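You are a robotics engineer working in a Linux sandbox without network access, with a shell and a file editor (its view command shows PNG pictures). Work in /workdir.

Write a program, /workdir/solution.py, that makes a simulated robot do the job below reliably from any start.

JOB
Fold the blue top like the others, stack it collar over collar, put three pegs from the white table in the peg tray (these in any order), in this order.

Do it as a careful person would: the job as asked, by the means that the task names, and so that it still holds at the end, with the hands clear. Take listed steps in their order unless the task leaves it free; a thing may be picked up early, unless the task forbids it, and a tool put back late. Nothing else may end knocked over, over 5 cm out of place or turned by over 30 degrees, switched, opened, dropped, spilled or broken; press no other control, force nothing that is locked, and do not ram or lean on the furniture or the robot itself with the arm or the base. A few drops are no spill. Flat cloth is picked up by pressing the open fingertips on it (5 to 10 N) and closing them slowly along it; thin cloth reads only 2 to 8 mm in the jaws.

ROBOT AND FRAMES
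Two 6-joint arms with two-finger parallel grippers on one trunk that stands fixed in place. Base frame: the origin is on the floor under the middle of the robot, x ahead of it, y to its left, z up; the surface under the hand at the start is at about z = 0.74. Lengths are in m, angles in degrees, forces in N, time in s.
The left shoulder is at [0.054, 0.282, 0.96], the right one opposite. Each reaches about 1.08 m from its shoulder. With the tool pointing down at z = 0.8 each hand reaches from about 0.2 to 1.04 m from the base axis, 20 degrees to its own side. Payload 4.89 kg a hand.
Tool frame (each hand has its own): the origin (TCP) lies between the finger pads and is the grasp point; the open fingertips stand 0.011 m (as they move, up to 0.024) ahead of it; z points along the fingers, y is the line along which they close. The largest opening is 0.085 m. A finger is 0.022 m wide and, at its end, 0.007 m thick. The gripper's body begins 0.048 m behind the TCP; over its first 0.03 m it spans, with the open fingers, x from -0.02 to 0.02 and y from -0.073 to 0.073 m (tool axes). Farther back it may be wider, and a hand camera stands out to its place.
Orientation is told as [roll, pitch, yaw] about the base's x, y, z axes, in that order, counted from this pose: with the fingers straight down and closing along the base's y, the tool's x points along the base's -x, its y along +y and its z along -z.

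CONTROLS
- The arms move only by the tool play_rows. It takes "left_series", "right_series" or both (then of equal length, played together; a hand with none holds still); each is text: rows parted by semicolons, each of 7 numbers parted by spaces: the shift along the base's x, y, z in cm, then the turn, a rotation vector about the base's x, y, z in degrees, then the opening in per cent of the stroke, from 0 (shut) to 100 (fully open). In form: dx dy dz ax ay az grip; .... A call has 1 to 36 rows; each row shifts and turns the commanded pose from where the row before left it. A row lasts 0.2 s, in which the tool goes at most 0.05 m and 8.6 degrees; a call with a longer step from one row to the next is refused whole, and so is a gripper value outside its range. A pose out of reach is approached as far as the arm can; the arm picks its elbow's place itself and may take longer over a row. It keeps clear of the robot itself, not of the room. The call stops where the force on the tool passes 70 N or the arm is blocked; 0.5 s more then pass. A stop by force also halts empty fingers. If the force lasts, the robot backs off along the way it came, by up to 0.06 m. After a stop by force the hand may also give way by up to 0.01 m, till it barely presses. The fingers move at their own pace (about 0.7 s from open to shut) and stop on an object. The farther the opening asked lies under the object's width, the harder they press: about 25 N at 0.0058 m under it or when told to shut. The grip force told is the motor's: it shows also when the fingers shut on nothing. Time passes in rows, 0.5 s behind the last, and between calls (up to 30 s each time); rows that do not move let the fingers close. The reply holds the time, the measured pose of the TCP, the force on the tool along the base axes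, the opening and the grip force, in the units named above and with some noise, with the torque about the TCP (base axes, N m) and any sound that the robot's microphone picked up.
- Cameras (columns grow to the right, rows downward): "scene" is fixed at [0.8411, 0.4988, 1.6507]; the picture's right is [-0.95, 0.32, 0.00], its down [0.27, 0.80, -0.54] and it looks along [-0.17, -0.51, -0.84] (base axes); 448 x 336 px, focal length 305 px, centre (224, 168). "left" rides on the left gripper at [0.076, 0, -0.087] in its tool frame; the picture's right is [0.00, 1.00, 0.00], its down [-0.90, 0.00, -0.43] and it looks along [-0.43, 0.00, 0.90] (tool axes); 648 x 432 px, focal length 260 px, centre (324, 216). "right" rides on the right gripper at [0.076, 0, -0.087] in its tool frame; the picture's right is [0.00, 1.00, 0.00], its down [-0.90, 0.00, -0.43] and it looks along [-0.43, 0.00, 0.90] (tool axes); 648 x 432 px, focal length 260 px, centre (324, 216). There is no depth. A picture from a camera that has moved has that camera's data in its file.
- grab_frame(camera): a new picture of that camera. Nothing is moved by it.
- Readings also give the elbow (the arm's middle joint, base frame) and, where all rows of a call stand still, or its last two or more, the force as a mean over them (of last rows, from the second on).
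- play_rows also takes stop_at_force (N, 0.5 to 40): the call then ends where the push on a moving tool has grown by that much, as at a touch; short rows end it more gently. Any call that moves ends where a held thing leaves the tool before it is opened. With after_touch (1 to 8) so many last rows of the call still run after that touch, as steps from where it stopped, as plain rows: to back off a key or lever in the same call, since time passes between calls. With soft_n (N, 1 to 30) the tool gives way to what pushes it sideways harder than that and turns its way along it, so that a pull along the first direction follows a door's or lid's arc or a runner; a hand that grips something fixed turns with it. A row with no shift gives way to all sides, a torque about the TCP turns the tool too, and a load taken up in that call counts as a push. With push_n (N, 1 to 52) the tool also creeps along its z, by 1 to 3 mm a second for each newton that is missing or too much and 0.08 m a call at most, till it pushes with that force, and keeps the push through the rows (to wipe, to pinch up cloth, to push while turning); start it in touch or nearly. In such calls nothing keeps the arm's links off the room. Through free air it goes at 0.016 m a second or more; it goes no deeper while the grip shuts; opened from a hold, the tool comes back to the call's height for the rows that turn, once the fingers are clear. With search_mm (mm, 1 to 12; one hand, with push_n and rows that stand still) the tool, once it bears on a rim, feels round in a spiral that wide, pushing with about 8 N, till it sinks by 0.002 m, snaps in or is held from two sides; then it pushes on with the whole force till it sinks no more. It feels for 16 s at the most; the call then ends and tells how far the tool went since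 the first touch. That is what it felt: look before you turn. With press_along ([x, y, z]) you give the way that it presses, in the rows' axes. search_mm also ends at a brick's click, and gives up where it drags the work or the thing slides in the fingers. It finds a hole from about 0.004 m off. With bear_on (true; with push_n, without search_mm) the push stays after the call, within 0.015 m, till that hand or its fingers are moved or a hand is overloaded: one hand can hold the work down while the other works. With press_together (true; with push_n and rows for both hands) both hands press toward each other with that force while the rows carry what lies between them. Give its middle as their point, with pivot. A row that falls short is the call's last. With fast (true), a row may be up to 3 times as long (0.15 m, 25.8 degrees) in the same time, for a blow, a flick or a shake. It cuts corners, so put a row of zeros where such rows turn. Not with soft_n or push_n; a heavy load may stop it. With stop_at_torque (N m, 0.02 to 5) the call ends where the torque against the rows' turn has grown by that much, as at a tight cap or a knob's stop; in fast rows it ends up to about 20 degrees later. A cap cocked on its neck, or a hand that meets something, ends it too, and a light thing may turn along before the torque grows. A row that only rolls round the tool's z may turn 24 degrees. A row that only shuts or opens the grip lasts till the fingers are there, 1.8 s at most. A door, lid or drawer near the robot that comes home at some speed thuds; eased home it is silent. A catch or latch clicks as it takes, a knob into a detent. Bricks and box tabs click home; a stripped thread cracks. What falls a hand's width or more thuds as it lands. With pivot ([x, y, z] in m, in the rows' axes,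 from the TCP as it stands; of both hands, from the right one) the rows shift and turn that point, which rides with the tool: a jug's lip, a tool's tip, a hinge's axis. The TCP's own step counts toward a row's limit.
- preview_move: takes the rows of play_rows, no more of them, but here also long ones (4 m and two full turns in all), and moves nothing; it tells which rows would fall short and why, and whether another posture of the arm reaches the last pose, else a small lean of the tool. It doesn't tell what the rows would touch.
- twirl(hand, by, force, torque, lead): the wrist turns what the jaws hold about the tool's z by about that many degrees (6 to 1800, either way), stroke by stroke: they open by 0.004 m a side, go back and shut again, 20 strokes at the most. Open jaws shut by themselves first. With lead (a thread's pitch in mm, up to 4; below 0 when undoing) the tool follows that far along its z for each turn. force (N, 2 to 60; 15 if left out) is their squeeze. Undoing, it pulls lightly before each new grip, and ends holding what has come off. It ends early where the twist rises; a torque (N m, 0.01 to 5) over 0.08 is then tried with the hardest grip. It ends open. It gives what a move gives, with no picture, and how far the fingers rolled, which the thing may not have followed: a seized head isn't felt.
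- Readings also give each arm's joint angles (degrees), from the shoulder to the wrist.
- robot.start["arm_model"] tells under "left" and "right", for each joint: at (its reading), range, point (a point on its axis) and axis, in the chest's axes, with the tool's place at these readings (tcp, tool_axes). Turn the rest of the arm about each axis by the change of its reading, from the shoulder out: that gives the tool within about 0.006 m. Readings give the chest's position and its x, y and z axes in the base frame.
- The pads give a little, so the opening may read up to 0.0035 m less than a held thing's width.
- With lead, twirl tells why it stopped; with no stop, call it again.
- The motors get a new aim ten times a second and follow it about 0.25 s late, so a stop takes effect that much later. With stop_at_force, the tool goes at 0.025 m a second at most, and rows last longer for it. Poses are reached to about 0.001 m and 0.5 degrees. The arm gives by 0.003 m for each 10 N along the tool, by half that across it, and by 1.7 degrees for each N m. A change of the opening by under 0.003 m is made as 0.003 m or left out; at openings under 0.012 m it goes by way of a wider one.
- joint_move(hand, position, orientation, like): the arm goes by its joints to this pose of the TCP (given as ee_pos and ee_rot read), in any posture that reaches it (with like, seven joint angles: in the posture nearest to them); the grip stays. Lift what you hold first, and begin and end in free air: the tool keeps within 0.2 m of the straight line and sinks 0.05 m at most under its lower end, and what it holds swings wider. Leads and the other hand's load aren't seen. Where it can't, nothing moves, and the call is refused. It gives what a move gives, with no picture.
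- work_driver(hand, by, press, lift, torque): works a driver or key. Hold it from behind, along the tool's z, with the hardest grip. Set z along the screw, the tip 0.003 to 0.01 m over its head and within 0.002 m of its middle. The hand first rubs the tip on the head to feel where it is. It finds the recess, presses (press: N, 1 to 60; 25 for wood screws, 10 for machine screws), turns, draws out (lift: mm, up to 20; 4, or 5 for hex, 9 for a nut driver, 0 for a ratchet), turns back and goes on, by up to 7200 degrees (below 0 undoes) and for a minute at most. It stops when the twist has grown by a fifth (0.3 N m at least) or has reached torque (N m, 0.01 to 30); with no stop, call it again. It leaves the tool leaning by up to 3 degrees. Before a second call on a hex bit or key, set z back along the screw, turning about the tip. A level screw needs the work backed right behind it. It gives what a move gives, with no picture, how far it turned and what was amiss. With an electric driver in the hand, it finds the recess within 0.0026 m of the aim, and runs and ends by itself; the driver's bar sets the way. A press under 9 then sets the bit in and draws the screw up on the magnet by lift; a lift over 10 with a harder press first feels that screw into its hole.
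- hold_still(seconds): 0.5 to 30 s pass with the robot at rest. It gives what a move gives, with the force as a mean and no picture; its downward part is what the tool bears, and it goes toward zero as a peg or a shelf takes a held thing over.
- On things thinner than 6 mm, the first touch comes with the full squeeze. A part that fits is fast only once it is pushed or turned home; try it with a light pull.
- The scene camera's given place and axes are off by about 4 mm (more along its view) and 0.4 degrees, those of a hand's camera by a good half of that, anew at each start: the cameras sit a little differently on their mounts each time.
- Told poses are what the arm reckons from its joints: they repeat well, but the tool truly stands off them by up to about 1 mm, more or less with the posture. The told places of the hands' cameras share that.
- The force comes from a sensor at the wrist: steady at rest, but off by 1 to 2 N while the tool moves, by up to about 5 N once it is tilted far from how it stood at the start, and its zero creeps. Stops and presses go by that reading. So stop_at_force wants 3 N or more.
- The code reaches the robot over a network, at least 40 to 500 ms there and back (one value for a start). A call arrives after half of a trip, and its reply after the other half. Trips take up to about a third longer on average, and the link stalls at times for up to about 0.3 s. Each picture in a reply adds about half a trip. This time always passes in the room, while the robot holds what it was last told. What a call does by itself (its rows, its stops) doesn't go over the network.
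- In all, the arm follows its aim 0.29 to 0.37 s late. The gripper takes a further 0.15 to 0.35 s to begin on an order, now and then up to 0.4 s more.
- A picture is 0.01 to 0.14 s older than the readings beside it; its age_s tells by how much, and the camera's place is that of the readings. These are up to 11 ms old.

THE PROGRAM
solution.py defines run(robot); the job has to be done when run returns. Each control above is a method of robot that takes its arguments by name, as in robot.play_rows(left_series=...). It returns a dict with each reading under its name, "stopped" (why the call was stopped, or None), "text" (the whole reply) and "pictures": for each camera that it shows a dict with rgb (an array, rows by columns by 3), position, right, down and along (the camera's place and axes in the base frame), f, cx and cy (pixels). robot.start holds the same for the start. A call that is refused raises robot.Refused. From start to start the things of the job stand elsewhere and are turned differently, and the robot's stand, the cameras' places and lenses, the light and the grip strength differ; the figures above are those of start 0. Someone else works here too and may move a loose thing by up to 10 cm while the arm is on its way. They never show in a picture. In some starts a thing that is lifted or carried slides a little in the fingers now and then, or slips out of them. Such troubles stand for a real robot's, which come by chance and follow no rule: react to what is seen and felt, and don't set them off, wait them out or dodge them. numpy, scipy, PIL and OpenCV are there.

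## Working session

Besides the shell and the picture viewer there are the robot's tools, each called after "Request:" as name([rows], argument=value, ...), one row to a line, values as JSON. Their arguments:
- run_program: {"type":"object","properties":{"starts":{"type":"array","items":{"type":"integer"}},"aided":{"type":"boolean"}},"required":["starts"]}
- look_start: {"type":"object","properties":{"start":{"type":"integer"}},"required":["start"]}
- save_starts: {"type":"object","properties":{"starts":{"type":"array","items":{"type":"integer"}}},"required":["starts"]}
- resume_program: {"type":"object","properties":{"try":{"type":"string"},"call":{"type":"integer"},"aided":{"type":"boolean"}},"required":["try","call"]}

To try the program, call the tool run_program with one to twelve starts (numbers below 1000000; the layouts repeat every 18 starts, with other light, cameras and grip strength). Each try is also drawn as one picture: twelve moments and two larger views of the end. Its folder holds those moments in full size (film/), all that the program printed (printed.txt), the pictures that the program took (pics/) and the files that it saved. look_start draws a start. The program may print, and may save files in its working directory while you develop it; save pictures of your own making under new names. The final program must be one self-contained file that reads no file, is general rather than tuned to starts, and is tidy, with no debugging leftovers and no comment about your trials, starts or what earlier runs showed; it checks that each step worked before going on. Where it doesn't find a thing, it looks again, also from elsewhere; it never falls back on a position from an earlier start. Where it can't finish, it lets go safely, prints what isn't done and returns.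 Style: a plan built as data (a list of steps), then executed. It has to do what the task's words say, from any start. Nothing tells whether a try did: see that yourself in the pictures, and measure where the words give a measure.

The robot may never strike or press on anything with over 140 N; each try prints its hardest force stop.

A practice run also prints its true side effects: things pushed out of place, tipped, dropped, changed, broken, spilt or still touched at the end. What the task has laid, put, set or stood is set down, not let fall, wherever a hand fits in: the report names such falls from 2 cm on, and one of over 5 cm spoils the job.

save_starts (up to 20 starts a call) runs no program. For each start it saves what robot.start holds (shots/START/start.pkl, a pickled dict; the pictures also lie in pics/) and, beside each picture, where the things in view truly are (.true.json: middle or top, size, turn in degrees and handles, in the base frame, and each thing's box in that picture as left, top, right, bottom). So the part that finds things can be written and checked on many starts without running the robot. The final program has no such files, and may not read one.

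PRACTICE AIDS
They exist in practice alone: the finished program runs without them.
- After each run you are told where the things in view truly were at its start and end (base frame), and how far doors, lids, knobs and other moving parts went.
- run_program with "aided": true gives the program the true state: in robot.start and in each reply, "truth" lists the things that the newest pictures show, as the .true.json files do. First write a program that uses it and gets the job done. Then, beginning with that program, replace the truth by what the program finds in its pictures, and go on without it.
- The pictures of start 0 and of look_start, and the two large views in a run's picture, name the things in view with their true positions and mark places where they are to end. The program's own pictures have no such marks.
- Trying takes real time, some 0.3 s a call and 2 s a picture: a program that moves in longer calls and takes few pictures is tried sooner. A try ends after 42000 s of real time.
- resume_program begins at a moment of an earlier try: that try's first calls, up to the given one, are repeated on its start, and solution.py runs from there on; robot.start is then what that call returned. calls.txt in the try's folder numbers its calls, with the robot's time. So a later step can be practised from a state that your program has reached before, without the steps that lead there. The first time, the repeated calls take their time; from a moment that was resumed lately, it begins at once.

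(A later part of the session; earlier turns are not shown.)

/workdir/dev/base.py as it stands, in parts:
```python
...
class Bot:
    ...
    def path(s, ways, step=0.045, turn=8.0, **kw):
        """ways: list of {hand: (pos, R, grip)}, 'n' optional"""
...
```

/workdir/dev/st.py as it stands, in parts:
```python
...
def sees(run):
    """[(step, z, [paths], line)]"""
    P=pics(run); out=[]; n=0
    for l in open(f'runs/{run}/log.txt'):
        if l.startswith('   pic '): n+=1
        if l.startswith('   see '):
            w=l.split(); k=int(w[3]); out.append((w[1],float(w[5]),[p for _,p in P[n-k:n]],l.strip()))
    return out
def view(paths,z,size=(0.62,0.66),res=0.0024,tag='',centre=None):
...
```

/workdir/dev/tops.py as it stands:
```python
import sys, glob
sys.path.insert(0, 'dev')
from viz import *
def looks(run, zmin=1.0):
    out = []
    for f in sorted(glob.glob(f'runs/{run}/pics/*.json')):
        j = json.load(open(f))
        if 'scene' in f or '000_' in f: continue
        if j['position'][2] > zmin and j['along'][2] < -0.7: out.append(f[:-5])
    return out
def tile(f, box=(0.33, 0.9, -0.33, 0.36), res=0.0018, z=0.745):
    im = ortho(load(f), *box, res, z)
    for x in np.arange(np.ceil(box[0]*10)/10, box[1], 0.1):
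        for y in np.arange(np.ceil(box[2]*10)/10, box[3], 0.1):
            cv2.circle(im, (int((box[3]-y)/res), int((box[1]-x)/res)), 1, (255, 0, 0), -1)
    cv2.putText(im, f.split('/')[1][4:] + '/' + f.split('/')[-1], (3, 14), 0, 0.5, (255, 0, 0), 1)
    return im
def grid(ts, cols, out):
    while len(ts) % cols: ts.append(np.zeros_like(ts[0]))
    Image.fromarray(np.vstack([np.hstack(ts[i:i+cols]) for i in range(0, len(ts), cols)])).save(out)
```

```bash
cd /workdir; for s in 0 2 11 16; do echo == $s; grep -A4 'STEP fold_in_half' runs/014_start$s/log.txt | tail -4 | cut -c1-210; grep -E 'see fold_(in_half|hems|sleeves)' runs/014_start$s/log.txt | cut -c1-300; done; python3 dev/st.py 014 0,2,11,16 fold_in_half 4 0.0009 0.34,0.34
```

```text
== 0
   mv t=279.7 wall=6289 | l [0.674, 0.089, 0.756, -93.0, -1.0, -12.0] F[-0.3, -1.1, -1.6] w0.0036 | r [0.658, -0.053, 0.756, 87.0, 1.0, 12.0] F[0.7, 0.5, -0.9] w0.0048 
   mv t=283.1 wall=6441 | l [1.015, 0.079, 0.778, -93.0, 22.0, -17.0] F[-0.2, -2.9, -1.5] w0.0036 | r [1.014, -0.081, 0.778, 87.0, 21.0, 16.0] F[0.6, 2.7, -0.2] w0.0048 
   mv t=287.2 wall=6616 | l [0.966, 0.192, 1.13, -93.0, 28.0, -3.0] F[-0.8, 0.1, -1.1] w0.0852 | r [0.946, -0.188, 1.13, 87.0, 24.0, 3.0] F[1.0, -0.6, 0.4] w0.0848 
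   pic 32 left fold_in_half
   see fold_sleeves n 2 z 0.745 area 0.107 marks 0 whole True {'own_corners': [[1.086, 0.112, 0.742], [1.018, -0.182, 0.756], [0.719, -0.006, 0.756], [0.735, -0.016, 0.76]], 'neck': [0.615, -0.004, 0.742], 'lies_open': 0.6, 'top_z': 0.775}
   see fold_hems n 2 z 0.745 area 0.099 marks 0 whole True {'own_corners': [[1.086, 0.118, 0.75], [0.989, -0.021, 0.757], [0.72, -0.006, 0.756], [0.735, -0.016, 0.758]], 'neck': [0.615, -0.004, 0.742], 'lies_open': 0.56, 'top_z': 0.788}
   see fold_in_half n 2 z 0.755 area 0.054 marks 256 whole True {'own_corners': [[1.087, 0.121, 0.742], [0.986, -0.018, 0.751], [0.958, -0.065, 0.759], [0.977, 0.041, 0.749]], 'neck': [1.029, -0.032, 0.769], 'lies_open': 0.3, 'top_z': 0.787}
== 2
   mv t=208.8 wall=5738 | l [0.391, 0.516, 0.756, -101.0, -2.0, -12.0] F[0.0, 0.3, -0.1] w0.0053 | r [0.363, 0.375, 0.756, 79.0, 2.0, 12.0] F[0.3, 0.0, -0.6] w0.0046 
   mv t=212.4 wall=5961 | l [0.756, 0.451, 0.778, -101.0, -2.0, -12.0] F[-0.6, -0.8, 0.0] w0.0053 | r [0.723, 0.294, 0.778, 79.0, 6.0, 15.0] F[0.5, 1.2, 0.7] w0.0046 
   mv t=216.6 wall=6119 | l [0.709, 0.572, 1.13, -101.0, 0.0, 0.0] F[0.5, -0.5, 0.1] w0.0847 | r [0.634, 0.2, 1.13, 79.0, 9.0, 7.0] F[0.5, -0.1, -0.7] w0.0847 
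   pic 25 left fold_in_half
   see fold_sleeves n 2 z 0.745 area 0.110 marks 0 whole True {'own_corners': [[0.804, 0.429, 0.751], [0.713, 0.184, 0.75], [0.417, 0.396, 0.758], [0.466, 0.482, 0.758]], 'neck': [0.331, 0.46, 0.742], 'lies_open': 0.62, 'top_z': 0.769}
   see fold_hems n 2 z 0.745 area 0.103 marks 0 whole True {'own_corners': [[0.806, 0.416, 0.752], [0.759, 0.316, 0.761], [0.425, 0.395, 0.758], [0.469, 0.484, 0.758]], 'neck': [0.336, 0.454, 0.742], 'lies_open': 0.58, 'top_z': 0.781}
   see fold_in_half n 2 z 0.755 area 0.053 marks 273 whole True {'own_corners': [[0.801, 0.421, 0.753], [0.759, 0.326, 0.755], [0.673, 0.338, 0.745], [0.703, 0.425, 0.748]], 'neck': [0.789, 0.37, 0.748], 'lies_open': 0.3, 'top_z': 0.779}
== 11
   mv t=237.1 wall=5654 | l [0.66, 0.159, 0.756, -90.0, 0.0, -12.0] F[0.3, -0.8, 0.5] w0.0039 | r [0.666, 0.015, 0.756, 90.0, -0.0, 12.0] F[0.2, -0.7, -1.0] w0.0056 
   mv t=240.6 wall=5902 | l [1.002, 0.167, 0.778, -90.0, 13.0, -14.0] F[-0.4, -1.1, 0.7] w0.0039 | r [0.996, 0.007, 0.778, 90.0, 24.0, 19.0] F[-1.5, -1.4, 0.4] w0.0056 
   mv t=244.9 wall=6066 | l [0.932, 0.277, 1.13, -90.0, 18.0, -0.0] F[-0.1, 0.2, 0.1] w0.0851 | r [0.932, -0.103, 1.13, 90.0, 25.0, 5.0] F[-0.7, -1.7, -0.6] w0.0851 
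   pic 28 left fold_in_half
   see fold_sleeves n 2 z 0.745 area 0.104 marks 0 whole True {'own_corners': [[1.093, 0.13, 0.75], [1.032, -0.113, 0.75], [0.747, 0.052, 0.759], [0.725, 0.118, 0.763]], 'neck': [0.618, 0.097, 0.742], 'lies_open': 0.58, 'top_z': 0.78}
   see fold_hems n 2 z 0.745 area 0.095 marks 0 whole True {'own_corners': [[1.087, 0.154, 0.747], [1.031, 0.067, 0.758], [0.756, 0.055, 0.76], [0.728, 0.119, 0.763]], 'neck': [0.623, 0.09, 0.742], 'lies_open': 0.53, 'top_z': 0.78}
   see fold_in_half n 2 z 0.755 area 0.051 marks 262 whole True {'own_corners': [[1.075, 0.164, 0.747], [1.019, 0.071, 0.752], [0.95, 0.052, 0.753], [0.94, 0.14, 0.755]], 'neck': [1.045, 0.094, 0.746], 'lies_open': 0.29, 'top_z': 0.78}
== 16
   mv t=215.5 wall=5909 | l [0.462, 0.179, 0.756, -91.0, -0.0, -12.0] F[0.3, -0.6, -1.1] w0.0045 | r [0.46, 0.035, 0.756, 89.0, 0.0, 12.0] F[0.5, 0.5, 0.8] w0.0036 
   mv t=218.8 wall=6111 | l [0.833, 0.181, 0.778, -91.0, -0.0, -12.0] F[0.1, -3.7, 0.0] w0.0045 | r [0.83, 0.021, 0.778, 89.0, 0.0, 12.0] F[0.0, 3.2, 1.3] w0.0036 
   mv t=223.5 wall=6231 | l [0.765, 0.292, 1.13, -91.0, 0.0, 0.0] F[1.5, -0.4, -0.7] w0.0851 | r [0.759, -0.088, 1.13, 89.0, 0.0, 0.0] F[-0.1, 0.0, -0.1] w0.0851 
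   pic 27 left fold_in_half
   see fold_hems n 2 z 0.745 area 0.143 marks 0 whole True {'own_corners': [[0.875, 0.16, 0.754], [0.881, 0.036, 0.761], [0.547, -0.079, 0.741], [0.539, 0.303, 0.741]], 'neck': [0.417, 0.115, 0.742], 'lies_open': 0.81, 'top_z': 0.774}
   see fold_sleeves n 2 z 0.745 area 0.095 marks 0 whole True {'own_corners': [[0.873, 0.159, 0.755], [0.868, 0.065, 0.755], [0.551, 0.09, 0.77], [0.528, 0.146, 0.758]], 'neck': [0.418, 0.116, 0.742], 'lies_open': 0.55, 'top_z': 0.787}
   see fold_in_half n 2 z 0.755 area 0.050 marks 220 whole True {'own_corners': [[0.876, 0.158, 0.752], [0.872, 0.063, 0.754], [0.765, 0.073, 0.745], [0.771, 0.146, 0.745]], 'neck': [0.876, 0.111, 0.748], 'lies_open': 0.29, 'top_z': 0.784}
```

View /tmp/a.png

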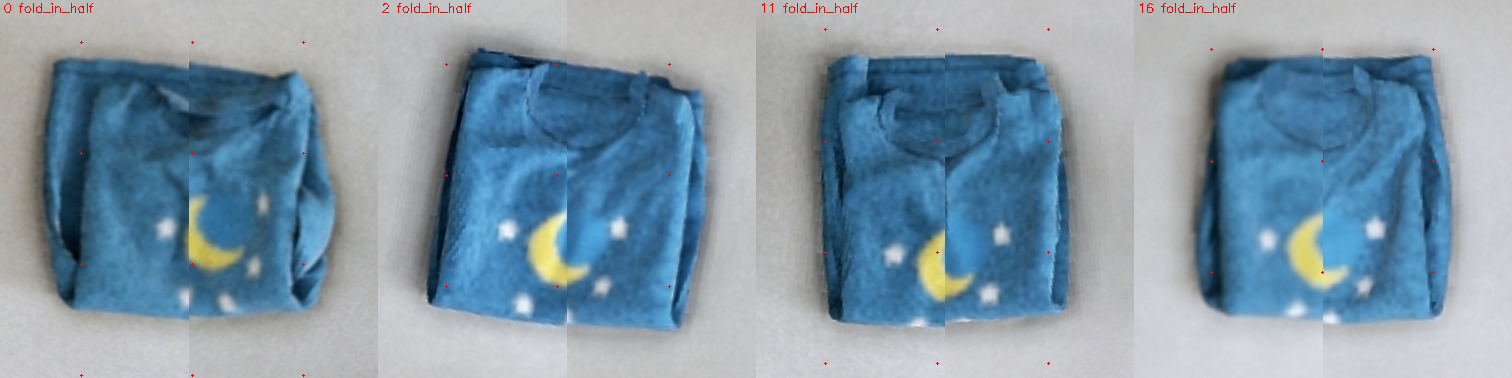

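```bash
cd /workdir; cat > /tmp/v.py <<'E'
import sys; sys.path.insert(0,'/workdir/dev'); sys.path.insert(0,'/workdir')
from st import *
import re
ts=[]
for s in (0,1,2,3,5,6,8,9,11,13,14,16):
    run=f'014_start{s}'; txt=open(f'runs/{run}/log.txt').read()
    x,y=map(float,re.search(r'line \(\[([-0-9.]+), ([-0-9.]+)\]',txt).groups())
    L=[v for v in sees(run) if v[0]=='take_sleeves']
    for t,z,p,l in L[:2 if s==6 else 1]:
        ts.append(view(p,z,(0.66,0.8),0.0026,f'{s} line {x},{y}',centre=np.array([min(x,.58)+0.22,y-0.04])))
h,w=ts[0].shape[:2]; grid([cv2.resize(t,(w,h)) for t in ts],5,'/tmp/a.png')
E
python3 /tmp/v.py; grep -h LAYOUT runs/014_start{0,5,11,14}/log.txt | cut -c1-250
```

```text
LAYOUT 0 ('s', 'top', 25, 0.88, 0.048) edge [0.598, 0.686] pile ([0.876, -0.501], -2.7) tray ([0.788, -0.219], 37.7) place ([0.6, -0.001], 0.0) line ([0.628, 0.0], 0.0) spot [ 0.676      -0.34999999]
LAYOUT 5 ('h', 'top', 0, 0.88, 0.048) edge [0.546, 0.84] pile ([0.944, -0.205], 0.7) tray ([0.753, -0.549], 61.4) place ([0.55, 0.115], 0.0) line ([0.576, 0.12], 0.0) spot None
LAYOUT 11 ('s', 'middle', 0, 0.84, 0.048) edge [0.596, 0.798] pile ([0.885, -0.301], 1.6) tray ([0.741, -0.528], -49.9) place ([0.6, 0.099], -5.0) line ([0.626, 0.028], 0.0) spot None
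LAYOUT 14 ('s', 'top', 25, 0.86, 0.06) edge [0.644, 0.836] pile ([0.97, -0.254], 7.0) tray ([0.74, -0.501], -74.2) place ([0.59, 0.076], 0.0) line ([0.674, 0.086], 0.0) spot None
```

View /tmp/a.png

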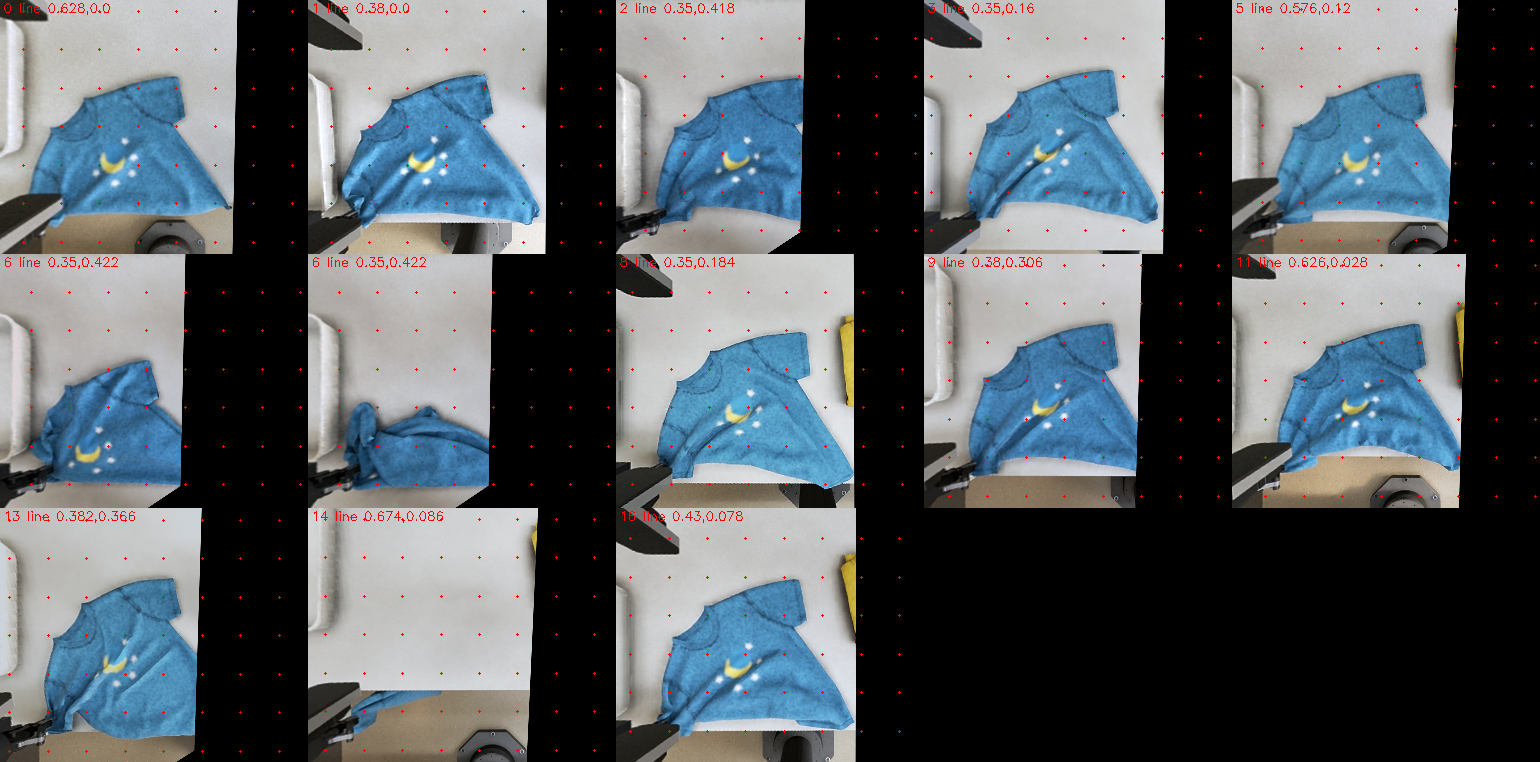

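```bash
cd /workdir; python3 - <<'E'
import re,glob,cv2,numpy as np
ims=[]
for d in sorted(glob.glob('runs/014_start*')):
    txt=open(d+'/log.txt').read()
    if 'STEP lay_by_hem' not in txt: continue
    seg=txt.split('STEP lay_by_hem')[1].split('DONE')[0]
    ts=[float(x) for x in re.findall(r'mv t=([0-9.]+)',seg)]
    fr=[(int(re.search(r'_(\d+)s',f).group(1)),f) for f in glob.glob(d+'/film/*.png')]
    hit=[(t,f) for t,f in fr if ts[-3]<t<=ts[-2]]
    print(d,ts,hit)
    for t,f in hit:
        im=cv2.imread(f); print(im.shape); im=cv2.resize(im,(780,585)); cv2.putText(im,f'{d[-7:]} {t-ts[-3]:.1f}/{ts[-2]-ts[-3]:.1f}',(5,20),0,0.7,(0,0,255),2); ims.append(im)
if ims:
    while len(ims)%2: ims.append(ims[0]*0)
    cv2.imwrite('/tmp/a.png',np.vstack([np.hstack(ims[i:i+2]) for i in range(0,len(ims),2)]))
E
```

```text
runs/014_start0 [213.9, 215.3, 221.8, 226.2] []
runs/014_start1 [148.3, 149.6, 155.9, 161.2] []
runs/014_start11 [173.8, 175.2, 181.6, 186.1] []
runs/014_start13 [176.2, 178.5, 185.1, 190.5] []
runs/014_start16 [147.6, 149.7, 156.0, 165.9] [(150, 'runs/014_start16/film/08_150s.png')]
(400, 640, 3)
runs/014_start2 [142.5, 144.1, 150.7, 155.3] []
runs/014_start3 [150.2, 151.5, 158.7, 164.6] []
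runs/014_start5 [152.5, 153.9, 155.1, 161.8, 166.3] []
runs/014_start8 [146.1, 147.4, 153.9, 159.0] []
runs/014_start9 [184.7, 186.4, 193.1, 199.3] []
```

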